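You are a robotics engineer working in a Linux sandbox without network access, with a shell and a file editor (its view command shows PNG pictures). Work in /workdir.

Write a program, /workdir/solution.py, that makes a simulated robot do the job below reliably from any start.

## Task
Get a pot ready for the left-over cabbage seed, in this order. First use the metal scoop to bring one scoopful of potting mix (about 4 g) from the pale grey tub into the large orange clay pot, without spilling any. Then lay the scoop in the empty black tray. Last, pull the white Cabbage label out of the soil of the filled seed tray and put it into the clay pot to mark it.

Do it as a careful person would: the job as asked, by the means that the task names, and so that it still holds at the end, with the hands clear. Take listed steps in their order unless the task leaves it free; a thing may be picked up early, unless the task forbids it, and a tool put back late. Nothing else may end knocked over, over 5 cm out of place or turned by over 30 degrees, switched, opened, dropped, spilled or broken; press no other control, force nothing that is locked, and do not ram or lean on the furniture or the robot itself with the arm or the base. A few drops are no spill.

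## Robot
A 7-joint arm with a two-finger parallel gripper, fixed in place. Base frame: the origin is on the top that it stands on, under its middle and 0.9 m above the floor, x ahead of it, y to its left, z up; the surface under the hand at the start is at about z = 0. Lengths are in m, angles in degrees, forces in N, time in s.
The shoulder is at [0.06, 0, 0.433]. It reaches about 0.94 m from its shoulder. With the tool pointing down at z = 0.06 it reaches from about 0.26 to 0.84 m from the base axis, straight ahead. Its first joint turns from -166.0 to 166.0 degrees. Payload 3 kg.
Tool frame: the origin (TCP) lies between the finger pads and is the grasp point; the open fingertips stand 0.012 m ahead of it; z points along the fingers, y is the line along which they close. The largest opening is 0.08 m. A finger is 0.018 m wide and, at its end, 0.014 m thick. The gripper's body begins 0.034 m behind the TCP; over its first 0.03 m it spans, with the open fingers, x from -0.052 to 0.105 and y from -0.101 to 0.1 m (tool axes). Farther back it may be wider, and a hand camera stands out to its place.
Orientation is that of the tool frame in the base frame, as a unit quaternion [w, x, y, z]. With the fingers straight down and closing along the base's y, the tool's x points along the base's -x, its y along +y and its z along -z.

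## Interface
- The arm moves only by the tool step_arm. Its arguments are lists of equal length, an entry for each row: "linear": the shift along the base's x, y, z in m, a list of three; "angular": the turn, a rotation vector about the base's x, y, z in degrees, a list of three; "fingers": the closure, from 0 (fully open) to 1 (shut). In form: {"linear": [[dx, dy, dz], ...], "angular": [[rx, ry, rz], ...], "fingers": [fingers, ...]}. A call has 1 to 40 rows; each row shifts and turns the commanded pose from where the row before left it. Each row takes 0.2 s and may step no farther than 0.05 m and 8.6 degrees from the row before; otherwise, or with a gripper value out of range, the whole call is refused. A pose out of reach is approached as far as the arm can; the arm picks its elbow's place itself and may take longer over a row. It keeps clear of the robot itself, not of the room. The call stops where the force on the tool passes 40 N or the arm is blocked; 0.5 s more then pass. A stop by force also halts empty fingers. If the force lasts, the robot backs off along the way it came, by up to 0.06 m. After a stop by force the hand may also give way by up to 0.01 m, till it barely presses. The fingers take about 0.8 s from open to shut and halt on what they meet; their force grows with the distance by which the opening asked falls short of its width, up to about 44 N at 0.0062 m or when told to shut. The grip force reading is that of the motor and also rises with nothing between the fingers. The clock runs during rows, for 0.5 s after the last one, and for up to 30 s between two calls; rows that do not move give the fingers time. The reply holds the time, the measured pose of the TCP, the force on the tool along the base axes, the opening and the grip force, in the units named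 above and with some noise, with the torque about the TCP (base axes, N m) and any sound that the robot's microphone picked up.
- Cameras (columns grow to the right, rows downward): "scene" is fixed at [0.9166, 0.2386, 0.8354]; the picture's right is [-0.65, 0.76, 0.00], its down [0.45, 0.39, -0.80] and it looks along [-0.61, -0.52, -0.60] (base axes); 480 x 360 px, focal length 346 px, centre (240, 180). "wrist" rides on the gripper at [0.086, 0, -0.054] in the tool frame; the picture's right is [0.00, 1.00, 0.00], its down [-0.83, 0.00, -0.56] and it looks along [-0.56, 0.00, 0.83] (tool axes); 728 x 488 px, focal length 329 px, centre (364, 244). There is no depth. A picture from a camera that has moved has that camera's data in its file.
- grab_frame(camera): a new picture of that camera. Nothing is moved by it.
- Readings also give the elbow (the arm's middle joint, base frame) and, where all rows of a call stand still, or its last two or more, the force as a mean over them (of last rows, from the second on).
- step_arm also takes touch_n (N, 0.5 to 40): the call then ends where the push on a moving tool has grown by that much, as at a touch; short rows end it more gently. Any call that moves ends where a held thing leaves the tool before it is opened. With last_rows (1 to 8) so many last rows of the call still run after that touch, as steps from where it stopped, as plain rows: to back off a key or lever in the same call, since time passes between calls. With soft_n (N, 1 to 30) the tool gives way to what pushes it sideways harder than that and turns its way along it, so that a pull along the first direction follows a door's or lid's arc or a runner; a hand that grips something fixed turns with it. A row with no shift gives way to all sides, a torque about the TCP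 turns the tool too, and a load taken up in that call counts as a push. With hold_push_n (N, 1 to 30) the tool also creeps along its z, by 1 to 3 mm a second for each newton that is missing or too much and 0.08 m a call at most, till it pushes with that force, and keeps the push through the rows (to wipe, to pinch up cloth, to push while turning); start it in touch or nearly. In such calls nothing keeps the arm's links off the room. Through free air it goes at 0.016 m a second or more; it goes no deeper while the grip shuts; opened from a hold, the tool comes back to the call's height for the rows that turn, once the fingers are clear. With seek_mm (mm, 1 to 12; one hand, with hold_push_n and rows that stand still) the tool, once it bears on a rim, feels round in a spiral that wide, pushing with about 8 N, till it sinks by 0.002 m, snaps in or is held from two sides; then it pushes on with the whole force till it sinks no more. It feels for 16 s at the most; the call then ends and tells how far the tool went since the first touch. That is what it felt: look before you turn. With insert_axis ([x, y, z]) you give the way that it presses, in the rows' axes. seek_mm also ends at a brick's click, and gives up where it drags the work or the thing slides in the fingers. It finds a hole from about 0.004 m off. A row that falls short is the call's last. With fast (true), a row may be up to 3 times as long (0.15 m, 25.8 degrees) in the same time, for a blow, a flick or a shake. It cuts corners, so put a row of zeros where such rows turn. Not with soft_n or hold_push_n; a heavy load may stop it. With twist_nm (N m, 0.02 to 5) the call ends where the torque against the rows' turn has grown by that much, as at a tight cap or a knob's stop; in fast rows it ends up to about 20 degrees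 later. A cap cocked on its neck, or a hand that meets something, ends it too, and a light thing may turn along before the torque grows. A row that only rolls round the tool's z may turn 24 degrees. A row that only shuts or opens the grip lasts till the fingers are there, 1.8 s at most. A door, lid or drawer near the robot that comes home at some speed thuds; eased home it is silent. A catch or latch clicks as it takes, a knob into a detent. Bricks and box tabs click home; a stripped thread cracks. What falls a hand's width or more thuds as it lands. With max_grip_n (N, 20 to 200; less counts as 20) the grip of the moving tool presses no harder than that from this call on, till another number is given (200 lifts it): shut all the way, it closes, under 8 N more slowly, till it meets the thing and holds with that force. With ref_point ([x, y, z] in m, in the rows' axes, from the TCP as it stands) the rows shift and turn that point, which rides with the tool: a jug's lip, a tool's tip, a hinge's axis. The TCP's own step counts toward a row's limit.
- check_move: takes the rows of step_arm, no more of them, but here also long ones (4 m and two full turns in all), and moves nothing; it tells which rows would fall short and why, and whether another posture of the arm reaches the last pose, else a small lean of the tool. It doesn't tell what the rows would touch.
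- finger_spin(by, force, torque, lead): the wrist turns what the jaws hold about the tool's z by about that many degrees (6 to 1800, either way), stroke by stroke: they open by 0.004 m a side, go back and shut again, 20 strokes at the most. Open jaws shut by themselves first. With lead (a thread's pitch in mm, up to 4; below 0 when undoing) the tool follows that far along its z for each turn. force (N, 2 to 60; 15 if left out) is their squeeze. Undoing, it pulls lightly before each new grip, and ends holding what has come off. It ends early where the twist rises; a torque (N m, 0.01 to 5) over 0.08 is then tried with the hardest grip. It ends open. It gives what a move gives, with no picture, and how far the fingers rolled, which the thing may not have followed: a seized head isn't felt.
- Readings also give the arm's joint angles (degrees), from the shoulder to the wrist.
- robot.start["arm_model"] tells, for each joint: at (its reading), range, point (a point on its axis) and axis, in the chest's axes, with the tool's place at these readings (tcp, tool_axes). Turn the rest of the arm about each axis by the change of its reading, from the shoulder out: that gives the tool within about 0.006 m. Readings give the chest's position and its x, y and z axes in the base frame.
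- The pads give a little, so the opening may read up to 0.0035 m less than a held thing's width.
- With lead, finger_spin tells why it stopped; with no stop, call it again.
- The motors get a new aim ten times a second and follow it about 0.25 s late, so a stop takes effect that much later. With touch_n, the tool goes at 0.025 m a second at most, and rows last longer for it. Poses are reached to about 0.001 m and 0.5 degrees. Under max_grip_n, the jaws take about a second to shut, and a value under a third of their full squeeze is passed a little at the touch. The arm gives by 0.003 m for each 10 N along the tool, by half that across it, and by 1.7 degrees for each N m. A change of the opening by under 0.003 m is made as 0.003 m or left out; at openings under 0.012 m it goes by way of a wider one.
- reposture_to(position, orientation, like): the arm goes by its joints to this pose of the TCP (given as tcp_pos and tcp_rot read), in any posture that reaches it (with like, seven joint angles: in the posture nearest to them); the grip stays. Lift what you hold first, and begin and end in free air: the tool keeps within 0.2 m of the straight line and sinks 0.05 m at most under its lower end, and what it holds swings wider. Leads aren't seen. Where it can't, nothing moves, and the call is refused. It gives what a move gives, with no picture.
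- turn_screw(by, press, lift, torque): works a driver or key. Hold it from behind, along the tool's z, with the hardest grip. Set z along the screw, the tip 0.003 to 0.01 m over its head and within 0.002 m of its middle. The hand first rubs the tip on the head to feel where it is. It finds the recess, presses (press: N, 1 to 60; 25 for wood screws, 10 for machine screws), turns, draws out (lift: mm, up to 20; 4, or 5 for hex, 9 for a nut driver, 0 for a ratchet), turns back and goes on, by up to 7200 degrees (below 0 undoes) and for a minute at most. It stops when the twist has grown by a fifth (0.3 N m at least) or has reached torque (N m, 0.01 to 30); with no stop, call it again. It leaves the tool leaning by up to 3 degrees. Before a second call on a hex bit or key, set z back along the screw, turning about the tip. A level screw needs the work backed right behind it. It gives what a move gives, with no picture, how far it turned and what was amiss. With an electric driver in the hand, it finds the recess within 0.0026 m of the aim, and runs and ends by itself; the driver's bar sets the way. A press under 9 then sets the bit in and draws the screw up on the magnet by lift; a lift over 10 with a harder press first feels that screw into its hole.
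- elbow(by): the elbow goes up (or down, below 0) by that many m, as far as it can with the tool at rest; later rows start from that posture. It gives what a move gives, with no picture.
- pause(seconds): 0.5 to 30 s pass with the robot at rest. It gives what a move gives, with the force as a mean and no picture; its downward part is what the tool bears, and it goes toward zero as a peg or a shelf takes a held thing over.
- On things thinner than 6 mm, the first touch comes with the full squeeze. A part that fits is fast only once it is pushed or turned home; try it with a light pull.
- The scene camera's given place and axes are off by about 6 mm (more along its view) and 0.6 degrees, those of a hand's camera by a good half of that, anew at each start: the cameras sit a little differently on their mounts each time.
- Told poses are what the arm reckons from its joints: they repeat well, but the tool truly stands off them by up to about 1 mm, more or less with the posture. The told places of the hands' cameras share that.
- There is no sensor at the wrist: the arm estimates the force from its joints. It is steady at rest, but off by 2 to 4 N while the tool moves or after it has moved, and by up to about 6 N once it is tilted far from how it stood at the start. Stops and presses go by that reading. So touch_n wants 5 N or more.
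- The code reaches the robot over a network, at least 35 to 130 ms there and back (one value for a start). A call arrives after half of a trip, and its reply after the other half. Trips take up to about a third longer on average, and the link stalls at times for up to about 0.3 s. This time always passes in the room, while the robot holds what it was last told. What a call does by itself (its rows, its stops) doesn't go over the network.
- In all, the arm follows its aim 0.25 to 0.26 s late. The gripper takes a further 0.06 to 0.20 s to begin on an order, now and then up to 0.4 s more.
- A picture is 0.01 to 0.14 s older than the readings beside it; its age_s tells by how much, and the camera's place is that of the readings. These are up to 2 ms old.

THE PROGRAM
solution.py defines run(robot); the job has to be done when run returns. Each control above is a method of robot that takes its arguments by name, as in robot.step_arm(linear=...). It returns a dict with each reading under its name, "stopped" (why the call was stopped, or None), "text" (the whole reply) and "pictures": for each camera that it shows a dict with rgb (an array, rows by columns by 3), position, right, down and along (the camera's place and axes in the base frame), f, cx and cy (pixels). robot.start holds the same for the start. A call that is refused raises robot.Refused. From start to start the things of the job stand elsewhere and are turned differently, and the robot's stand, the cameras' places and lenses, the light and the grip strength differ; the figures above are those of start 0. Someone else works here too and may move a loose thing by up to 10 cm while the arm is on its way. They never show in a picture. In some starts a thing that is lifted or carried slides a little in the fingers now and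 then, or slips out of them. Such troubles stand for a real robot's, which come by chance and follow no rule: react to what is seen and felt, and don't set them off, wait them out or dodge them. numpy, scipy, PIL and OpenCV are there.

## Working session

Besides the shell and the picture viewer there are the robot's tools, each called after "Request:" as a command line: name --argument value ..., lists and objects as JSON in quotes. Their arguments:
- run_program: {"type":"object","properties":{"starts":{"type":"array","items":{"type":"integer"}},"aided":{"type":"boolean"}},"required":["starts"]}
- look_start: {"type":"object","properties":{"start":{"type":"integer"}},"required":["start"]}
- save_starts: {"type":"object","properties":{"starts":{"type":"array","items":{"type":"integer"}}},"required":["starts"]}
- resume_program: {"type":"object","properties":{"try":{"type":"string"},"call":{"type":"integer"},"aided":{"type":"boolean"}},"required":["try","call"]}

Start 0 reads:
time_s: 0.0
tcp_pos: [0.2966, -0.3026, 0.396]
tcp_rot: [0.0, 0.0, 1.0, 0.0]
ft_force: [0.0, 0.0, 0.0]
moment: [0.0, 0.0, 0.0]
gripper_width: 0.08
finger_force: 0.1
joint angles: [-51.5, -26.5, -0.4, 151.0, -0.2, 55.5, -51.8]
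elbow: [0.0179, 0.0519, 0.7529]
chest position: [0.0001, 0.0002, 0.4329]
chest axes: [[1.0, -0.0002, 0.0], [0.0002, 1.0, 0.0], [0.0, 0.0, 1.0]]
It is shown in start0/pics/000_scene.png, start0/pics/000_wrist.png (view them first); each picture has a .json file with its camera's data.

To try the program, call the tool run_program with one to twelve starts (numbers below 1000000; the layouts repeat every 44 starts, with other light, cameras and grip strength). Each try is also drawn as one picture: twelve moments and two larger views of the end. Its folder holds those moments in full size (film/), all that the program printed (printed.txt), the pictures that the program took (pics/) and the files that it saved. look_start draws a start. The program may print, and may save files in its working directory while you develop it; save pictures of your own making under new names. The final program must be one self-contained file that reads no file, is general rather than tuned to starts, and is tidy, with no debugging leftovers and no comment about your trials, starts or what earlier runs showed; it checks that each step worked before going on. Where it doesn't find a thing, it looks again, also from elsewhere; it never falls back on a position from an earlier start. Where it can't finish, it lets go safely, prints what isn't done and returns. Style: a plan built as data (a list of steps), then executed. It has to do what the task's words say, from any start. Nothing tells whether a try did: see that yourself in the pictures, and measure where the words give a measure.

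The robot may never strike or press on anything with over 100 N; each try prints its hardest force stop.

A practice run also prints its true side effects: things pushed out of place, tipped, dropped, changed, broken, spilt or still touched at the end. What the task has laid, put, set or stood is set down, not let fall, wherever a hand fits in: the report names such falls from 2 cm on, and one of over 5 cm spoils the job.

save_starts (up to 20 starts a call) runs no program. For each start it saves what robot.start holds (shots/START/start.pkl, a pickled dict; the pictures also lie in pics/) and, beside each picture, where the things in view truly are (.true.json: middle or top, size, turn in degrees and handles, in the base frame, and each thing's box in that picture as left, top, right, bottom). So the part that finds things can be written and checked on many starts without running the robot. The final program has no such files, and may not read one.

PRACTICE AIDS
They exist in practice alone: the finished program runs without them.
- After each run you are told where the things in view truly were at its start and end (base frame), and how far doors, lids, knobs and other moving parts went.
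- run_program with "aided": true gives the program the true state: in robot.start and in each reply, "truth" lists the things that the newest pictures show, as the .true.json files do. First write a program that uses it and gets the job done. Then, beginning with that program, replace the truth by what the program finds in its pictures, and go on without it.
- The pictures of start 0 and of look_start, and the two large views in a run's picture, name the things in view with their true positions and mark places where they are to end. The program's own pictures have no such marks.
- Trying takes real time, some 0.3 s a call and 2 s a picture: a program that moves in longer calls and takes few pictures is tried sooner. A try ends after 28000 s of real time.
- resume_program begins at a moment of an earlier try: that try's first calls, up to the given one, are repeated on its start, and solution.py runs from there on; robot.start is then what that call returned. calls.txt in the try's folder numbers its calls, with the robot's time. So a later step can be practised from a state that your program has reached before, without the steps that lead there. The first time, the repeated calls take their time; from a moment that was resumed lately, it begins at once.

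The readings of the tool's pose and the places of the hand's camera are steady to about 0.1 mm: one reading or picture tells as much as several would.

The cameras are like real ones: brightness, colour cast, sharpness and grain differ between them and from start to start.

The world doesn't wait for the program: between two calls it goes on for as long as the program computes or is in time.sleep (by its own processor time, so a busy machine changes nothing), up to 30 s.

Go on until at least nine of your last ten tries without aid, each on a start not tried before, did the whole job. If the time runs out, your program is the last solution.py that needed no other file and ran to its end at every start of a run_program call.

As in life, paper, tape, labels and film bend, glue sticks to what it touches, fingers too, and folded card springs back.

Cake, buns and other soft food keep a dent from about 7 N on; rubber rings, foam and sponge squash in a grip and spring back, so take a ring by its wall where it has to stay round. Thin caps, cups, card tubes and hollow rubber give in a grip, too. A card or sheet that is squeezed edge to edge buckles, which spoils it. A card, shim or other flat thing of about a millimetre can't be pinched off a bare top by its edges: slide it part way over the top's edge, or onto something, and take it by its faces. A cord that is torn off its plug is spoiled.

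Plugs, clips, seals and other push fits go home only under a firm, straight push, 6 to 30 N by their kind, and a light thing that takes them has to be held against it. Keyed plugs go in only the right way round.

```bash
cd /workdir; ls -laR . | head -50; cat start0/pics/*.json; nproc; free -g; python3 -c "import sys,numpy,scipy,cv2,PIL;print(sys.version,numpy.__version__,scipy.__version__,cv2.__version__,PIL.__version__)"; pip list 2>/dev/null
```

```text
.:
total 16
drwxr-xr-x  4 agent agent 4096 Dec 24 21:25 .
drwxr-xr-x 22 root  root  4096 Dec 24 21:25 ..
drwxr-xr-x  2 agent agent 4096 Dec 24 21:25 pics
drwxr-xr-x  3 agent agent 4096 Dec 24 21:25 start0

./pics:
total 8
drwxr-xr-x 2 agent agent 4096 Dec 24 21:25 .
drwxr-xr-x 4 agent agent 4096 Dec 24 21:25 ..

./start0:
total 12
drwxr-xr-x 3 agent agent 4096 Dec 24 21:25 .
drwxr-xr-x 4 agent agent 4096 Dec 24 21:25 ..
drwxr-xr-x 2 agent agent 4096 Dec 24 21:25 pics

./start0/pics:
total 1032
drwxr-xr-x 2 agent agent   4096 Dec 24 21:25 .
drwxr-xr-x 3 agent agent   4096 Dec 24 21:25 ..
-rw-r--r-- 1 agent agent    197 Jan  1  1970 000_scene.json
-rw-r--r-- 1 agent agent 400058 Jan  1  1970 000_scene.png
-rw-r--r-- 1 agent agent    196 Jan  1  1970 000_wrist.json
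-rw-r--r-- 1 agent agent 638032 Jan  1  1970 000_wrist.png
{"position": [0.9166, 0.2386, 0.8354], "right": [-0.653, 0.7573, 0.0], "down": [0.4517, 0.3895, -0.8026], "along": [-0.6079, -0.5241, -0.5965], "f": 345.7, "cx": 240.0, "cy": 180.0, "age_s": 0.061}{"position": [0.2105, -0.3029, 0.4499], "right": [0.0004, 1.0, 0.0008], "down": [0.8281, -0.0009, 0.5606], "along": [0.5606, 0.0004, -0.8281], "f": 329.3, "cx": 364.0, "cy": 244.0, "age_s": 0.041}2
               total        used        free      shared  buff/cache   available
Mem:               3           0           3           0           0           3
Swap:              0           0           0
3.13.15 (main, Aug  5 2026, 12:25:43) [GCC 15.3.0] 2.3.5 1.16.1 4.12.0 12.3.0
```

View /workdir/start0/pics/000_scene.png

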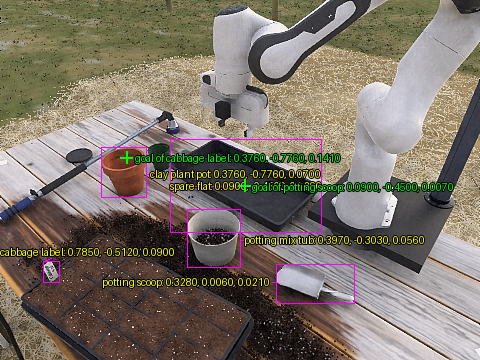

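View /workdir/start0/pics/000_wrist.png

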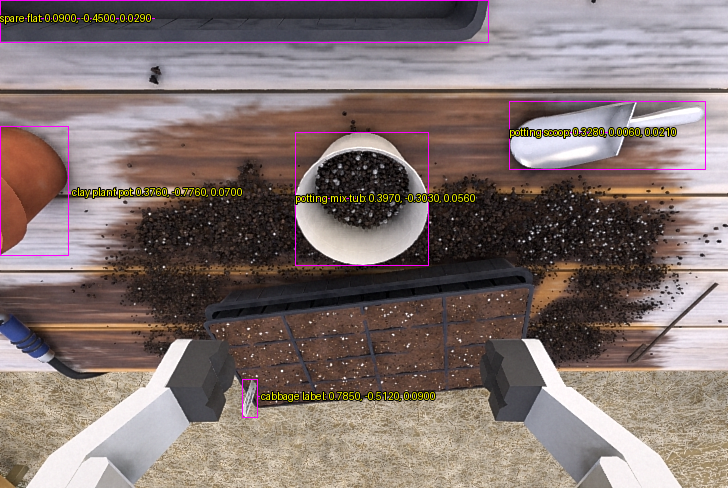

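Request:
save_starts --starts '[0,1,2,3,4,5,6,7,8,9,10,11,12,13,14,15,16,17,18,19]'

```text
shots/0: start.pkl, pics/000_scene.true.json, pics/000_wrist.true.json
shots/1: start.pkl, pics/000_scene.true.json, pics/000_wrist.true.json
shots/2: start.pkl, pics/000_scene.true.json, pics/000_wrist.true.json
shots/3: start.pkl, pics/000_scene.true.json, pics/000_wrist.true.json
shots/4: start.pkl, pics/000_scene.true.json, pics/000_wrist.true.json
shots/5: start.pkl, pics/000_scene.true.json, pics/000_wrist.true.json
shots/6: start.pkl, pics/000_scene.true.json, pics/000_wrist.true.json
shots/7: start.pkl, pics/000_scene.true.json, pics/000_wrist.true.json
shots/8: start.pkl, pics/000_scene.true.json, pics/000_wrist.true.json
shots/9: start.pkl, pics/000_scene.true.json, pics/000_wrist.true.json
shots/10: start.pkl, pics/000_scene.true.json, pics/000_wrist.true.json
shots/11: start.pkl, pics/000_scene.true.json, pics/000_wrist.true.json
shots/12: start.pkl, pics/000_scene.true.json, pics/000_wrist.true.json
shots/13: start.pkl, pics/000_scene.true.json, pics/000_wrist.true.json
shots/14: start.pkl, pics/000_scene.true.json, pics/000_wrist.true.json
shots/15: start.pkl, pics/000_scene.true.json, pics/000_wrist.true.json
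shots/16: start.pkl, pics/000_scene.true.json, pics/000_wrist.true.json
shots/17: start.pkl, pics/000_scene.true.json, pics/000_wrist.true.json
shots/18: start.pkl, pics/000_scene.true.json, pics/000_wrist.true.json
shots/19: start.pkl, pics/000_scene.true.json, pics/000_wrist.true.json
```

Request:
look_start --start 1

```text
time_s: 0.0
tcp_pos: [0.2342, 0.4946, 0.4024]
tcp_rot: [0.0, 0.001, 1.0, 0.0]
ft_force: [0.0, 0.0, 0.0]
moment: [0.0, 0.0, 0.0]
gripper_width: 0.0799
finger_force: 0.0
joint angles: [69.4, -2.2, 1.2, 125.6, 0.1, 56.6, 70.6]
elbow: [0.083, 0.067, 0.752]
chest position: [-0.0, 0.0001, 0.433]
chest axes: [[1.0, 0.0, 0.0], [0.0, 1.0, 0.0], [0.0, 0.0, 1.0]]
pictures: runs/002_start1/pics/000_scene.png, runs/002_start1/pics/000_wrist.png
```

Request:
save_starts --starts '[20,21,22,23,24,25,26,27,28,29,30,31]'

```text
shots/20: start.pkl, pics/000_scene.true.json, pics/000_wrist.true.json
shots/21: start.pkl, pics/000_scene.true.json, pics/000_wrist.true.json
shots/22: start.pkl, pics/000_scene.true.json, pics/000_wrist.true.json
shots/23: start.pkl, pics/000_scene.true.json, pics/000_wrist.true.json
shots/24: start.pkl, pics/000_scene.true.json, pics/000_wrist.true.json
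shots/25: start.pkl, pics/000_scene.true.json, pics/000_wrist.true.json
shots/26: start.pkl, pics/000_scene.true.json, pics/000_wrist.true.json
shots/27: start.pkl, pics/000_scene.true.json, pics/000_wrist.true.json
shots/28: start.pkl, pics/000_scene.true.json, pics/000_wrist.true.json
shots/29: start.pkl, pics/000_scene.true.json, pics/000_wrist.true.json
shots/30: start.pkl, pics/000_scene.true.json, pics/000_wrist.true.json
shots/31: start.pkl, pics/000_scene.true.json, pics/000_wrist.true.json
```

```bash
cd /workdir; ls -R shots/0 runs; cat shots/0/pics/*.true.json; python3 -c "
import pickle
d=pickle.load(open('shots/0/start.pkl','rb'))
for k,v in d.items():
    if k=='pictures':
        for c,p in v.items(): print(c,{a:(b.shape if a=='rgb' else b) for a,b in p.items()})
    else: print(k,repr(v))
"
```

```text
runs:
002_start1

runs/002_start1:
pics

runs/002_start1/pics:
000_scene.json
000_scene.png
000_wrist.json
000_wrist.png

shots/0:
pics
start.pkl

shots/0/pics:
000_scene.json
000_scene.png
000_scene.true.json
000_wrist.json
000_wrist.png
000_wrist.true.json
{"time_s": 0.0, "things": [{"name": "potting scoop", "centre": [0.328, 0.006, 0.021], "size": [0.219, 0.075, 0.041], "yaw": 102.0, "tilt": 0, "foot_top_z": [0.0, 0.041], "handles": [[0.313, 0.07, 0.025]], "box": [276, 264, 354, 303]}, {"name": "potting mix tub", "centre": [0.397, -0.303, 0.056], "size": [0.156, 0.152, 0.112], "yaw": -98.0, "tilt": 0, "foot_top_z": [0.0, 0.112], "box": [187, 209, 240, 267]}, {"name": "clay plant pot", "centre": [0.376, -0.776, 0.07], "size": [0.155, 0.151, 0.14], "yaw": 163.0, "tilt": 0, "foot_top_z": [0.0, 0.14], "box": [101, 147, 146, 197]}, {"name": "spare flat", "centre": [0.09, -0.45, 0.029], "size": [0.54, 0.275, 0.057], "yaw": -90.0, "tilt": 0, "foot_top_z": [0.0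, 0.057], "box": [170, 139, 321, 232]}, {"name": "cabbage label", "centre": [0.785, -0.512, 0.09], "size": [0.1, 0.024, 0.002], "yaw": -81.0, "tilt": 89, "foot_top_z": [0.04, 0.14], "box": [43, 261, 59, 282]}]}{"time_s": 0.0, "things": [{"name": "potting scoop", "centre": [0.328, 0.006, 0.021], "size": [0.219, 0.075, 0.041], "yaw": 102.0, "tilt": 0, "foot_top_z": [0.0, 0.041], "handles": [[0.313, 0.07, 0.025]], "box": [509, 101, 705, 169]}, {"name": "potting mix tub", "centre": [0.397, -0.303, 0.056], "size": [0.156, 0.152, 0.112], "yaw": -98.0, "tilt": 0, "foot_top_z": [0.0, 0.112], "box": [295, 132, 428, 265]}, {"name": "clay plant pot", "centre": [0.376, -0.776, 0.07], "size": [0.155, 0.151, 0.14], "yaw": 163.0, "tilt": 0, "foot_top_z": [0.0, 0.14], "box": [0, 126, 68, 255]}, {"name": "spare flat", "centre": [0.09, -0.45, 0.029], "size": [0.54, 0.275, 0.057], "yaw": -90.0, "tilt": 0, "foot_top_z": [0.0, 0.057], "box": [0, 0, 488, 42]}, {"name": "cabbage label", "centre": [0.785, -0.512, 0.09], "size": [0.1, 0.024, 0.002], "yaw": -81.0, "tilt": 89, "foot_top_z": [0.04, 0.14], "box": [242, 379, 257, 417]}]}stopped None
text 'time_s: 0.0\ntcp_pos: [0.2966, -0.3026, 0.396]\ntcp_rot: [0.0, 0.0, 1.0, 0.0]\nft_force: [0.0, 0.0, 0.0]\nmoment: [0.0, 0.0, 0.0]\ngripper_width: 0.08\nfinger_force: 0.1\njoint angles: [-51.5, -26.5, -0.4, 151.0, -0.2, 55.5, -51.8]\nelbow: [0.0179, 0.0519, 0.7529]\nchest position: [0.0001, 0.0002, 0.4329]\nchest axes: [[1.0, -0.0002, 0.0], [0.0002, 1.0, 0.0], [0.0, 0.0, 1.0]]'
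time_s 0.0
tcp_pos [0.2966, -0.3026, 0.396]
tcp_rot [0.0, 0.0, 1.0, 0.0]
ft_force [0.0, 0.0, 0.0]
moment [0.0, 0.0, 0.0]
gripper_width 0.08
finger_force 0.1
joint angles [-51.5, -26.5, -0.4, 151.0, -0.2, 55.5, -51.8]
elbow [0.0179, 0.0519, 0.7529]
chest position [0.0001, 0.0002, 0.4329]
chest axes [[1.0, -0.0002, 0.0], [0.0002, 1.0, 0.0], [0.0, 0.0, 1.0]]
scene {'position': array([0.9166, 0.2386, 0.8354]), 'right': array([-0.653 ,  0.7573,  0.    ]), 'down': array([ 0.4517,  0.3895, -0.8026]), 'along': array([-0.6079, -0.5241, -0.5965]), 'f': 345.7, 'cx': 240.0, 'cy': 180.0, 'age_s': 0.061, 'rgb': (360, 480, 3)}
wrist {'position': array([ 0.2105, -0.3029,  0.4499]), 'right': array([4.e-04, 1.e+00, 8.e-04]), 'down': array([ 0.8281, -0.0009,  0.5606]), 'along': array([ 5.606e-01,  4.000e-04, -8.281e-01]), 'f': 329.3, 'cx': 364.0, 'cy': 244.0, 'age_s': 0.041, 'rgb': (488, 728, 3)}
arm_model {'at': [-51.53, -26.48, -0.4, 151.0, -0.23, 55.5, -51.76], 'range': [[-164.0, 164.0], [-99.0, 99.0], [-164.0, 164.0], [6.0, 174.0], [-164.0, 164.0], [-33.0, 179.0], [-209.0, 119.0]], 'point': [[0.06, 0.0, 0.0], [0.06, 0.0, 0.0], [-0.0277, 0.1103, 0.2829], [0.0178, 0.0521, 0.3197], [0.2423, -0.2333, 0.17], [0.2423, -0.2333, 0.17], [0.2967, -0.3024, 0.063]], 'axis': [[0.0, 0.0, 1.0], [0.7829, 0.6221, 0.0], [-0.2774, 0.3491, 0.8951], [0.7868, 0.6172, 0.0031], [0.5099, -0.6472, -0.5667], [0.7854, 0.619, -0.0002], [-0.0004, 0.0001, -1.0]], 'slides': [False, False, False, False, False, False, False], 'tcp': [0.2967, -0.3024, -0.037], 'tool_axes': [[-1.0, -0.0001, 0.0004], [-0.0001, 1.0, 0.0001], [-0.0004, 0.0001, -1.0]]}
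```

View /workdir/runs/002_start1/pics/000_scene.png

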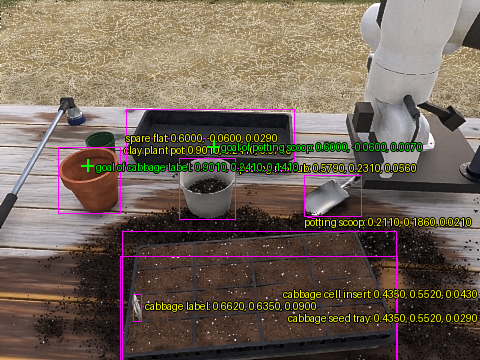

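View /workdir/runs/002_start1/pics/000_wrist.png

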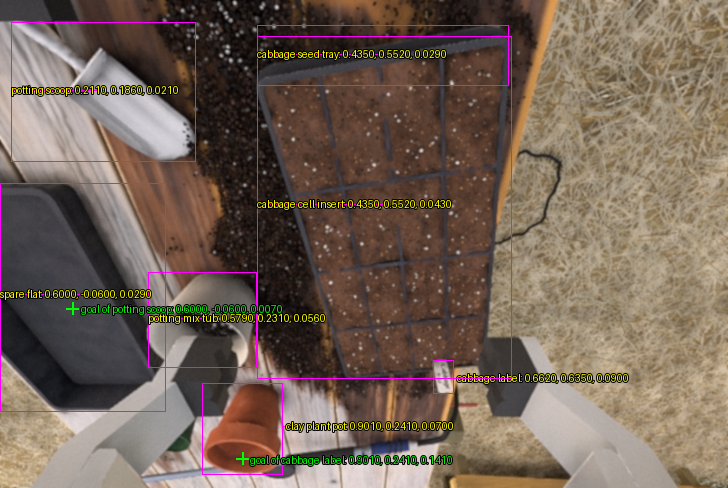

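```bash
cd /workdir; cat > tab.py <<'E'
import pickle,json,glob,numpy as np,os
for s in sorted(int(x) for x in os.listdir('shots')):
    d=pickle.load(open(f'shots/{s}/start.pkl','rb'))
    T={}
    for c in('scene','wrist'):
        for t in json.load(open(f'shots/{s}/pics/000_{c}.true.json'))['things']:
            T.setdefault(t['name'],t).setdefault('in','');T[t['name']]['in']+=c[0]
    print(s,'tcp',d['tcp_pos'],d['tcp_rot'],'cam',d['pictures']['scene']['position'],d['pictures']['scene']['f'],d['pictures']['wrist']['f'])
    for n,t in T.items():
        if 'insert' in n: continue
        print('    %-20s'%n,t['in'].ljust(2),t['centre'],'r=%.2f'%np.hypot(t['centre'][0]-.06,t['centre'][1]),t['size'],t['yaw'],t['tilt'],t.get('handles',''))
E
python3 tab.py
cat > sheet.py <<'E'
import pickle,cv2,numpy as np
for cam,(w,h),n,cols in(('scene',(480,360),16,4),('wrist',(485,325),16,4)):
  for k in range(2):
    ims=[]
    for s in range(k*n,k*n+n):
        im=pickle.load(open(f'shots/{s}/start.pkl','rb'))['pictures'][cam]['rgb'][...,::-1].copy()
        im=cv2.resize(im,(w,h),interpolation=cv2.INTER_AREA);cv2.putText(im,str(s),(5,25),0,.9,(0,255,255),2);ims.append(im)
    cv2.imwrite(f'pics/sheet_{cam}{k}.png',np.vstack([np.hstack(ims[i:i+cols]) for i in range(0,n,cols)]))
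E
python3 sheet.py
```

```text
0 tcp [0.2966, -0.3026, 0.396] [0.0, 0.0, 1.0, 0.0] cam [0.9166 0.2386 0.8354] 345.7 329.3
    potting scoop        sw [0.328, 0.006, 0.021] r=0.27 [0.219, 0.075, 0.041] 102.0 0 [[0.313, 0.07, 0.025]]
    potting mix tub      sw [0.397, -0.303, 0.056] r=0.45 [0.156, 0.152, 0.112] -98.0 0 
    clay plant pot       sw [0.376, -0.776, 0.07] r=0.84 [0.155, 0.151, 0.14] 163.0 0 
    spare flat           sw [0.09, -0.45, 0.029] r=0.45 [0.54, 0.275, 0.057] -90.0 0 
    cabbage label        sw [0.785, -0.512, 0.09] r=0.89 [0.1, 0.024, 0.002] -81.0 89 
1 tcp [0.2342, 0.4946, 0.4024] [0.0, 0.001, 1.0, 0.0] cam [0.437  1.0221 0.7806] 378.2 329.3
    potting scoop        sw [0.211, 0.186, 0.021] r=0.24 [0.219, 0.075, 0.041] -139.0 0 [[0.163, 0.142, 0.025]]
    potting mix tub      sw [0.579, 0.231, 0.056] r=0.57 [0.156, 0.152, 0.112] 104.0 0 
    clay plant pot       sw [0.901, 0.241, 0.07] r=0.87 [0.155, 0.151, 0.14] -89.0 0 
    spare flat           sw [0.6, -0.06, 0.029] r=0.54 [0.54, 0.275, 0.057] 0.0 0 
    cabbage label        sw [0.662, 0.635, 0.09] r=0.88 [0.1, 0.024, 0.002] 9.0 89 
    cabbage seed tray    sw [0.435, 0.552, 0.029] r=0.67 [0.54, 0.275, 0.057] 9.0 0 
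2 tcp [0.25, 0.411, 0.3799] [0.0, 0.0, 1.0, 0.0] cam [ 1.0063 -0.309   0.843 ] 391.8 329.3
    potting scoop        sw [0.328, 0.262, 0.021] r=0.37 [0.219, 0.075, 0.041] -38.0 0 [[0.38, 0.223, 0.025]]
    potting mix tub      sw [0.637, 0.194, 0.056] r=0.61 [0.156, 0.152, 0.112] -14.0 0 
    clay plant pot       sw [0.839, 0.257, 0.07] r=0.82 [0.155, 0.151, 0.14] -78.0 0 
    spare flat           sw [0.6, -0.06, 0.029] r=0.54 [0.54, 0.275, 0.057] 0.0 0 
    cabbage label        sw [0.662, 0.635, 0.09] r=0.88 [0.1, 0.024, 0.002] 9.0 89 
    cabbage seed tray    sw [0.435, 0.552, 0.029] r=0.67 [0.54, 0.275, 0.057] 9.0 0 
3 tcp [0.518, 0.1036, 0.3543] [0.0, 0.0, 1.0, 0.0] cam [ 0.8522 -0.4355  0.7767] 436.1 329.3
    potting scoop        sw [0.289, 0.227, 0.021] r=0.32 [0.219, 0.075, 0.041] 14.0 0 [[0.352, 0.245, 0.025]]
    potting mix tub      sw [0.593, 0.194, 0.056] r=0.57 [0.156, 0.152, 0.112] 90.0 0 
    clay plant pot       sw [0.813, 0.267, 0.07] r=0.80 [0.155, 0.151, 0.14] 2.0 0 
    spare flat           sw [0.6, -0.06, 0.029] r=0.54 [0.54, 0.275, 0.057] 0.0 0 
4 tcp [0.4296, -0.1409, 0.4404] [-0.001, 0.0, 1.0, 0.001] cam [ 1.1299 -0.237   0.8585] 385.1 329.3
    potting scoop        sw [0.317, 0.277, 0.021] r=0.38 [0.219, 0.075, 0.041] -120.0 0 [[0.286, 0.219, 0.025]]
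    potting mix tub      sw [0.5, 0.27, 0.056] r=0.52 [0.156, 0.152, 0.112] 0.0 0 
    clay plant pot       sw [0.874, 0.356, 0.07] r=0.89 [0.155, 0.151, 0.14] 125.0 0 
    spare flat           sw [0.55, -0.01, 0.029] r=0.49 [0.54, 0.275, 0.057] 0.0 0 
    cabbage label        sw [0.612, 0.685, 0.09] r=0.88 [0.1, 0.024, 0.002] 9.0 89 
5 tcp [0.2506, 0.3634, 0.4516] [0.0, 0.0, 1.0, 0.0] cam [ 0.6185 -0.5511  0.7887] 371.0 329.3
    potting scoop        sw [0.329, 0.274, 0.021] r=0.38 [0.219, 0.075, 0.041] 170.0 0 [[0.264, 0.284, 0.025]]
    potting mix tub      sw [0.546, 0.182, 0.056] r=0.52 [0.156, 0.152, 0.112] -7.0 0 
    clay plant pot       sw [0.856, 0.268, 0.07] r=0.84 [0.155, 0.151, 0.14] 53.0 0 
    spare flat           sw [0.6, -0.06, 0.029] r=0.54 [0.54, 0.275, 0.057] 0.0 0 
    cabbage label        sw [0.662, 0.635, 0.09] r=0.88 [0.1, 0.024, 0.002] 9.0 89 
6 tcp [0.1666, 0.4319, 0.4286] [0.0, 0.0, 1.0, 0.0] cam [1.2079 0.399  0.8923] 325.7 329.3
    potting scoop        sw [0.324, 0.263, 0.021] r=0.37 [0.219, 0.075, 0.041] -40.0 0 [[0.375, 0.222, 0.025]]
    potting mix tub      sw [0.566, 0.229, 0.056] r=0.56 [0.156, 0.152, 0.112] -16.0 0 
    clay plant pot       sw [0.882, 0.301, 0.07] r=0.88 [0.155, 0.151, 0.14] -6.0 0 
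    spare flat           sw [0.6, -0.06, 0.029] r=0.54 [0.54, 0.275, 0.057] 0.0 0 
    cabbage label        sw [0.662, 0.635, 0.09] r=0.88 [0.1, 0.024, 0.002] 9.0 89 
7 tcp [0.3772, 0.3699, 0.4595] [0.0, 0.0, 1.0, 0.0] cam [1.0904 0.7131 0.8083] 395.1 329.3
    potting scoop        sw [0.196, 0.154, 0.021] r=0.21 [0.219, 0.075, 0.041] 116.0 0 [[0.166, 0.212, 0.025]]
    potting mix tub      sw [0.576, 0.241, 0.056] r=0.57 [0.156, 0.152, 0.112] 18.0 0 
    clay plant pot       sw [0.865, 0.239, 0.07] r=0.84 [0.155, 0.151, 0.14] 110.0 0 
    spare flat           sw [0.6, -0.06, 0.029] r=0.54 [0.54, 0.275, 0.057] 0.0 0 
    cabbage label        sw [0.662, 0.635, 0.09] r=0.88 [0.1, 0.024, 0.002] 9.0 89 
8 tcp [0.4253, -0.2337, 0.3758] [0.0, 0.001, 1.0, 0.0] cam [-0.2547 -0.7089  0.9279] 465.5 329.3
    potting scoop        sw [0.237, 0.031, 0.021] r=0.18 [0.219, 0.075, 0.041] 130.0 0 [[0.194, 0.08, 0.025]]
    potting mix tub      sw [0.394, -0.267, 0.056] r=0.43 [0.156, 0.152, 0.112] 9.0 0 
    clay plant pot       sw [0.382, -0.676, 0.07] r=0.75 [0.155, 0.151, 0.14] -171.0 0 
    spare flat           sw [0.09, -0.45, 0.029] r=0.45 [0.54, 0.275, 0.057] -90.0 0 
9 tcp [0.485, -0.0028, 0.3783] [0.0, 0.0, 1.0, 0.0] cam [-0.0437  0.9002  0.7606] 372.6 329.3
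    potting scoop        sw [0.227, -0.066, 0.021] r=0.18 [0.219, 0.075, 0.041] 68.0 0 [[0.25, -0.005, 0.025]]
    potting mix tub      sw [0.602, 0.123, 0.056] r=0.56 [0.156, 0.152, 0.112] 93.0 0 
    clay plant pot       sw [0.864, 0.256, 0.07] r=0.84 [0.155, 0.151, 0.14] 40.0 0 
    spare flat           sw [0.6, -0.11, 0.029] r=0.55 [0.54, 0.275, 0.057] 0.0 0 
    cabbage label        sw [0.662, 0.585, 0.09] r=0.84 [0.1, 0.024, 0.002] 9.0 89 
10 tcp [0.3562, -0.3294, 0.4364] [0.0, 0.0, 1.0, 0.0] cam [0.3854 0.4508 0.9418] 396.0 329.3
    potting scoop        sw [0.286, -0.025, 0.021] r=0.23 [0.219, 0.075, 0.041] 18.0 0 [[0.348, -0.003, 0.025]]
    potting mix tub      sw [0.485, -0.263, 0.056] r=0.50 [0.156, 0.152, 0.112] -57.0 0 
    clay plant pot       sw [0.745, -0.457, 0.07] r=0.82 [0.155, 0.151, 0.14] 109.0 0 
    spare flat           sw [0.311, -0.467, 0.029] r=0.53 [0.54, 0.275, 0.057] -45.0 0 
    cabbage label        sw [0.847, -0.019, 0.09] r=0.79 [0.1, 0.024, 0.002] -36.0 89 
11 tcp [0.4551, 0.0103, 0.3711] [0.0, -0.001, 1.0, 0.0] cam [-0.2012 -0.6793  0.7626] 363.4 329.3
    potting scoop        sw [0.226, -0.116, 0.021] r=0.20 [0.219, 0.075, 0.041] 19.0 0 [[0.288, -0.093, 0.025]]
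    potting mix tub      sw [0.551, -0.358, 0.056] r=0.61 [0.156, 0.152, 0.112] 30.0 0 
    clay plant pot       sw [0.693, -0.502, 0.07] r=0.81 [0.155, 0.151, 0.14] 33.0 0 
    spare flat           sw [0.382, -0.537, 0.029] r=0.63 [0.54, 0.275, 0.057] -45.0 0 
    cabbage label        sw [0.917, -0.089, 0.09] r=0.86 [0.1, 0.024, 0.002] -36.0 89 
    cabbage seed tray    sw [0.698, 0.012, 0.029] r=0.64 [0.54, 0.275, 0.057] -36.0 0 
12 tcp [0.3001, -0.3297, 0.3546] [0.0, 0.0, 1.0, 0.0] cam [1.0802 0.3522 0.8266] 428.1 329.3
    potting scoop        sw [0.227, -0.141, 0.021] r=0.22 [0.219, 0.075, 0.041] -66.0 0 [[0.255, -0.2, 0.025]]
    potting mix tub      sw [0.544, -0.232, 0.056] r=0.54 [0.156, 0.152, 0.112] 34.0 0 
    clay plant pot       sw [0.808, -0.449, 0.07] r=0.87 [0.155, 0.151, 0.14] 146.0 0 
    spare flat           sw [0.453, -0.537, 0.029] r=0.67 [0.54, 0.275, 0.057] -45.0 0 
    cabbage label        sw [0.988, -0.089, 0.09] r=0.93 [0.1, 0.024, 0.002] -36.0 89 
13 tcp [0.4038, -0.2265, 0.3713] [0.0, 0.0, 1.0, 0.001] cam [ 1.0421 -0.4338  0.9416] 338.3 329.3
    potting scoop        sw [0.329, 0.105, 0.021] r=0.29 [0.219, 0.075, 0.041] 10.0 0 [[0.393, 0.118, 0.025]]
    potting mix tub      sw [0.594, -0.068, 0.056] r=0.54 [0.156, 0.152, 0.112] -37.0 0 
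    clay plant pot       sw [0.792, -0.271, 0.07] r=0.78 [0.155, 0.151, 0.14] -119.0 0 
    spare flat           sw [0.382, -0.325, 0.029] r=0.46 [0.54, 0.275, 0.057] -45.0 0 
    cabbage label        sw [0.917, 0.123, 0.09] r=0.87 [0.1, 0.024, 0.002] -36.0 89 
14 tcp [0.488, 0.1269, 0.3853] [0.0, -0.001, 1.0, 0.0] cam [ 0.0596 -0.7311  0.9573] 381.5 329.3
    potting scoop        sw [0.23, -0.043, 0.021] r=0.18 [0.219, 0.075, 0.041] -117.0 0 [[0.201, -0.102, 0.025]]
    potting mix tub      sw [0.556, -0.253, 0.056] r=0.56 [0.156, 0.152, 0.112] 140.0 0 
    clay plant pot       sw [0.799, -0.482, 0.07] r=0.88 [0.155, 0.151, 0.14] 2.0 0 
    spare flat           sw [0.382, -0.467, 0.029] r=0.57 [0.54, 0.275, 0.057] -45.0 0 
    cabbage label        sw [0.917, -0.018, 0.09] r=0.86 [0.1, 0.024, 0.002] -36.0 89 
    cabbage seed tray    sw [0.698, 0.083, 0.029] r=0.64 [0.54, 0.275, 0.057] -36.0 0 
15 tcp [-0.0151, -0.5569, 0.4095] [0.0, 0.0, 1.0, 0.0] cam [0.9756 0.1887 0.8754] 344.1 329.3
    potting scoop        sw [0.315, 0.062, 0.021] r=0.26 [0.219, 0.075, 0.041] 144.0 0 [[0.261, 0.099, 0.025]]
    potting mix tub      sw [0.394, -0.435, 0.056] r=0.55 [0.156, 0.152, 0.112] 167.0 0 
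    clay plant pot       sw [0.396, -0.75, 0.07] r=0.82 [0.155, 0.151, 0.14] -5.0 0 
    spare flat           sw [0.09, -0.45, 0.029] r=0.45 [0.54, 0.275, 0.057] -90.0 0 
    cabbage label        sw [0.785, -0.512, 0.09] r=0.89 [0.1, 0.024, 0.002] -81.0 89 
16 tcp [0.4425, -0.0947, 0.4205] [0.0, 0.001, 1.0, 0.0] cam [-0.0392 -1.2697  1.093 ] 467.6 329.3
    potting scoop        sw [0.35, -0.113, 0.021] r=0.31 [0.219, 0.075, 0.041] -135.0 2 [[0.304, -0.161, 0.023]]
    potting mix tub      sw [0.315, -0.414, 0.056] r=0.49 [0.156, 0.152, 0.112] -155.0 0 
    clay plant pot       sw [0.29, -0.654, 0.07] r=0.69 [0.155, 0.151, 0.14] -98.0 0 
    spare flat           sw [0.04, -0.5, 0.029] r=0.50 [0.54, 0.275, 0.057] -90.0 0 
    cabbage label        sw [0.735, -0.562, 0.09] r=0.88 [0.1, 0.024, 0.002] -81.0 89 
17 tcp [0.4185, -0.0723, 0.43] [0.0, 0.0, 1.0, 0.0] cam [-0.0804  1.0451  0.9976] 494.5 329.3
    potting scoop        sw [0.275, 0.108, 0.021] r=0.24 [0.219, 0.075, 0.041] 15.0 0 [[0.338, 0.126, 0.025]]
    potting mix tub      sw [0.607, 0.204, 0.056] r=0.58 [0.156, 0.152, 0.112] -166.0 0 
    clay plant pot       sw [0.855, 0.164, 0.07] r=0.81 [0.155, 0.151, 0.14] -157.0 0 
    spare flat           sw [0.6, -0.11, 0.029] r=0.55 [0.54, 0.275, 0.057] 0.0 0 
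    cabbage label        sw [0.662, 0.585, 0.09] r=0.84 [0.1, 0.024, 0.002] 9.0 89 
18 tcp [0.4701, -0.1555, 0.3743] [0.0, 0.001, 1.0, 0.0] cam [0.8879 0.7813 0.9294] 355.8 329.3
    potting scoop        sw [0.271, 0.044, 0.021] r=0.22 [0.219, 0.075, 0.041] 93.0 0 [[0.267, 0.109, 0.025]]
    potting mix tub      sw [0.585, 0.183, 0.056] r=0.56 [0.156, 0.152, 0.112] 73.0 0 
    clay plant pot       sw [0.915, 0.204, 0.07] r=0.88 [0.155, 0.151, 0.14] -56.0 0 
    spare flat           sw [0.6, -0.11, 0.029] r=0.55 [0.54, 0.275, 0.057] 0.0 0 
    cabbage label        sw [0.662, 0.585, 0.09] r=0.84 [0.1, 0.024, 0.002] 9.0 89 
19 tcp [0.4308, 0.0528, 0.4025] [-0.001, -0.001, 1.0, 0.0] cam [0.7693 0.7182 1.0789] 374.1 329.3
    potting scoop        sw [0.264, -0.03, 0.021] r=0.21 [0.219, 0.075, 0.041] 98.0 0 [[0.254, 0.035, 0.025]]
    potting mix tub      sw [0.612, 0.21, 0.056] r=0.59 [0.156, 0.152, 0.112] -98.0 0 
    clay plant pot       sw [0.928, 0.204, 0.07] r=0.89 [0.155, 0.151, 0.14] -45.0 0 
    spare flat           sw [0.65, -0.11, 0.029] r=0.60 [0.54, 0.275, 0.057] 0.0 0 
    cabbage label        sw [0.712, 0.585, 0.09] r=0.88 [0.1, 0.024, 0.002] 9.0 89 
20 tcp [0.3306, 0.4026, 0.3666] [0.0, 0.0, 1.0, 0.0] cam [ 0.9349 -0.4301  0.7092] 432.7 329.3
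    potting scoop        sw [0.285, 0.217, 0.021] r=0.31 [0.219, 0.075, 0.041] 129.0 0 [[0.242, 0.267, 0.025]]
    potting mix tub      sw [0.54, 0.202, 0.056] r=0.52 [0.156, 0.152, 0.112] 88.0 0 
    clay plant pot       sw [0.806, 0.238, 0.07] r=0.78 [0.155, 0.151, 0.14] 179.0 0 
    spare flat           sw [0.6, -0.06, 0.029] r=0.54 [0.54, 0.275, 0.057] 0.0 0 
    cabbage seed tray    sw [0.435, 0.552, 0.029] r=0.67 [0.54, 0.275, 0.057] 9.0 0 
21 tcp [0.1945, -0.4577, 0.396] [0.001, 0.0, 1.0, -0.001] cam [0.6526 0.1951 1.0214] 352.9 329.3
    potting scoop        sw [0.21, -0.023, 0.021] r=0.15 [0.219, 0.075, 0.041] 101.0 0 [[0.196, 0.041, 0.025]]
    potting mix tub      sw [0.345, -0.484, 0.056] r=0.56 [0.156, 0.152, 0.112] -86.0 0 
    clay plant pot       sw [0.304, -0.698, 0.07] r=0.74 [0.155, 0.151, 0.14] 169.0 0 
    spare flat           sw [0.04, -0.5, 0.029] r=0.50 [0.54, 0.275, 0.057] -90.0 0 
    cabbage label        sw [0.735, -0.562, 0.09] r=0.88 [0.1, 0.024, 0.002] -81.0 89 
22 tcp [0.4069, -0.0644, 0.4474] [0.001, -0.001, 1.0, -0.002] cam [0.0583 0.9221 0.8544] 363.3 329.3
    potting scoop        sw [0.158, 0.269, 0.021] r=0.29 [0.219, 0.075, 0.041] -25.0 0 [[0.218, 0.242, 0.025]]
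    potting mix tub      sw [0.474, 0.258, 0.056] r=0.49 [0.156, 0.152, 0.112] 0.0 0 
    clay plant pot       sw [0.871, 0.305, 0.07] r=0.87 [0.155, 0.151, 0.14] 26.0 0 
    spare flat           sw [0.55, -0.06, 0.029] r=0.49 [0.54, 0.275, 0.057] 0.0 0 
    cabbage label        sw [0.612, 0.635, 0.09] r=0.84 [0.1, 0.024, 0.002] 9.0 89 
23 tcp [0.4024, -0.0474, 0.375] [-0.001, 0.0, 1.0, 0.0] cam [1.3728 0.4171 1.2879] 469.4 329.3
    potting scoop        sw [0.37, 0.248, 0.021] r=0.40 [0.219, 0.075, 0.041] -94.0 0 [[0.366, 0.183, 0.025]]
    potting mix tub      sw [0.593, 0.198, 0.056] r=0.57 [0.156, 0.152, 0.112] 109.0 0 
    clay plant pot       sw [0.918, 0.221, 0.07] r=0.89 [0.155, 0.151, 0.14] -137.0 0 
    spare flat           sw [0.6, -0.06, 0.029] r=0.54 [0.54, 0.275, 0.057] 0.0 0 
    cabbage label        sw [0.662, 0.635, 0.09] r=0.88 [0.1, 0.024, 0.002] 9.0 89 
24 tcp [0.4359, -0.2133, 0.352] [0.0, 0.0, 1.0, 0.0] cam [-0.1594 -0.7631  1.2854] 494.5 329.3
    potting scoop        sw [0.185, -0.078, 0.021] r=0.15 [0.219, 0.075, 0.041] -129.0 0 [[0.145, -0.13, 0.025]]
    potting mix tub      sw [0.55, -0.365, 0.056] r=0.61 [0.156, 0.152, 0.112] 122.0 0 
    clay plant pot       sw [0.741, -0.462, 0.07] r=0.82 [0.155, 0.151, 0.14] 129.0 0 
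    spare flat           sw [0.382, -0.537, 0.029] r=0.63 [0.54, 0.275, 0.057] -45.0 0 
    cabbage label        sw [0.917, -0.089, 0.09] r=0.86 [0.1, 0.024, 0.002] -36.0 89 
25 tcp [0.4744, 0.1017, 0.3969] [0.001, -0.001, 1.0, 0.0] cam [ 0.5619 -0.9234  1.0079] 462.4 329.3
    potting scoop        sw [0.464, -0.218, 0.021] r=0.46 [0.219, 0.075, 0.041] -123.0 0 [[0.43, -0.274, 0.025]]
    potting mix tub      sw [0.615, -0.33, 0.056] r=0.65 [0.156, 0.152, 0.112] 143.0 0 
    clay plant pot       sw [0.786, -0.501, 0.07] r=0.88 [0.155, 0.151, 0.14] -97.0 0 
    spare flat           sw [0.382, -0.537, 0.029] r=0.63 [0.54, 0.275, 0.057] -45.0 0 
    cabbage label        sw [0.917, -0.089, 0.09] r=0.86 [0.1, 0.024, 0.002] -36.0 89 
26 tcp [0.4483, 0.1857, 0.388] [0.0, 0.0, 1.0, 0.0] cam [ 1.0356 -0.583   0.9994] 329.1 329.3
    potting scoop        sw [0.398, 0.002, 0.021] r=0.34 [0.219, 0.075, 0.041] 1.0 0 [[0.464, 0.004, 0.025]]
    potting mix tub      sw [0.581, -0.161, 0.056] r=0.55 [0.156, 0.152, 0.112] 122.0 0 
    clay plant pot       sw [0.845, -0.402, 0.07] r=0.88 [0.155, 0.151, 0.14] -167.0 0 
    spare flat           sw [0.382, -0.396, 0.029] r=0.51 [0.54, 0.275, 0.057] -45.0 0 
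    cabbage label        sw [0.917, 0.053, 0.09] r=0.86 [0.1, 0.024, 0.002] -36.0 89 
    cabbage seed tray    sw [0.698, 0.154, 0.029] r=0.66 [0.54, 0.275, 0.057] -36.0 0 
27 tcp [0.2328, -0.4673, 0.4542] [0.0, 0.0, 1.0, 0.0] cam [ 1.1335 -0.2146  0.8254] 387.1 329.3
    potting scoop        sw [0.308, 0.034, 0.021] r=0.25 [0.219, 0.075, 0.041] -103.0 0 [[0.294, -0.03, 0.025]]
    potting mix tub      sw [0.37, -0.4, 0.056] r=0.51 [0.156, 0.152, 0.112] -90.0 0 
    clay plant pot       sw [0.381, -0.599, 0.07] r=0.68 [0.155, 0.151, 0.14] 25.0 0 
    spare flat           sw [0.09, -0.45, 0.029] r=0.45 [0.54, 0.275, 0.057] -90.0 0 
    cabbage label        sw [0.785, -0.512, 0.09] r=0.89 [0.1, 0.024, 0.002] -81.0 89 
28 tcp [0.2839, 0.2787, 0.3579] [0.0, 0.0, 1.0, 0.0] cam [0.9964 0.7121 0.9012] 404.5 329.3
    potting scoop        sw [0.327, 0.178, 0.021] r=0.32 [0.219, 0.075, 0.041] 98.0 0 [[0.316, 0.243, 0.025]]
    potting mix tub      sw [0.525, 0.178, 0.056] r=0.50 [0.156, 0.152, 0.112] -57.0 0 
    clay plant pot       sw [0.863, 0.243, 0.07] r=0.84 [0.155, 0.151, 0.14] -65.0 0 
    spare flat           sw [0.55, -0.11, 0.029] r=0.50 [0.54, 0.275, 0.057] 0.0 0 
    cabbage label        sw [0.612, 0.585, 0.09] r=0.80 [0.1, 0.024, 0.002] 9.0 89 
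    cabbage seed tray    sw [0.385, 0.502, 0.029] r=0.60 [0.54, 0.275, 0.057] 9.0 0 
29 tcp [0.3571, 0.3238, 0.46] [0.0, 0.0, 1.0, 0.0] cam [ 0.694  -0.3412  0.9874] 375.9 329.3
    potting scoop        sw [0.264, 0.276, 0.021] r=0.34 [0.219, 0.075, 0.041] 162.0 0 [[0.201, 0.295, 0.025]]
    potting mix tub      sw [0.601, 0.198, 0.056] r=0.58 [0.156, 0.152, 0.112] 70.0 0 
    clay plant pot       sw [0.907, 0.223, 0.07] r=0.88 [0.155, 0.151, 0.14] 70.0 0 
    spare flat           sw [0.6, -0.06, 0.029] r=0.54 [0.54, 0.275, 0.057] 0.0 0 
    cabbage label        sw [0.662, 0.635, 0.09] r=0.88 [0.1, 0.024, 0.002] 9.0 89 
30 tcp [0.4753, 0.1838, 0.4222] [0.0, 0.0, 1.0, 0.0] cam [1.3776 0.07   0.7338] 442.0 329.3
    potting scoop        sw [0.341, 0.233, 0.021] r=0.37 [0.219, 0.075, 0.041] -121.0 0 [[0.308, 0.176, 0.025]]
    potting mix tub      sw [0.573, 0.196, 0.056] r=0.55 [0.156, 0.152, 0.112] -16.0 0 
    clay plant pot       sw [0.91, 0.234, 0.07] r=0.88 [0.155, 0.151, 0.14] -154.0 0 
    spare flat           sw [0.6, -0.06, 0.029] r=0.54 [0.54, 0.275, 0.057] 0.0 0 
    cabbage label        sw [0.662, 0.635, 0.09] r=0.88 [0.1, 0.024, 0.002] 9.0 89 
31 tcp [0.5512, -0.0318, 0.4366] [-0.001, -0.001, 1.0, 0.0] cam [ 1.1422 -0.6344  0.7901] 347.3 329.3
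    potting scoop        sw [0.295, 0.047, 0.021] r=0.24 [0.219, 0.075, 0.041] 135.0 0 [[0.248, 0.093, 0.025]]
    potting mix tub      sw [0.547, -0.328, 0.056] r=0.59 [0.156, 0.152, 0.112] -85.0 0 
    clay plant pot       sw [0.744, -0.488, 0.07] r=0.84 [0.155, 0.151, 0.14] -105.0 0 
    spare flat           sw [0.382, -0.537, 0.029] r=0.63 [0.54, 0.275, 0.057] -45.0 0 
    cabbage label        sw [0.917, -0.089, 0.09] r=0.86 [0.1, 0.024, 0.002] -36.0 89 
    cabbage seed tray    sw [0.698, 0.012, 0.029] r=0.64 [0.54, 0.275, 0.057] -36.0 0 
```

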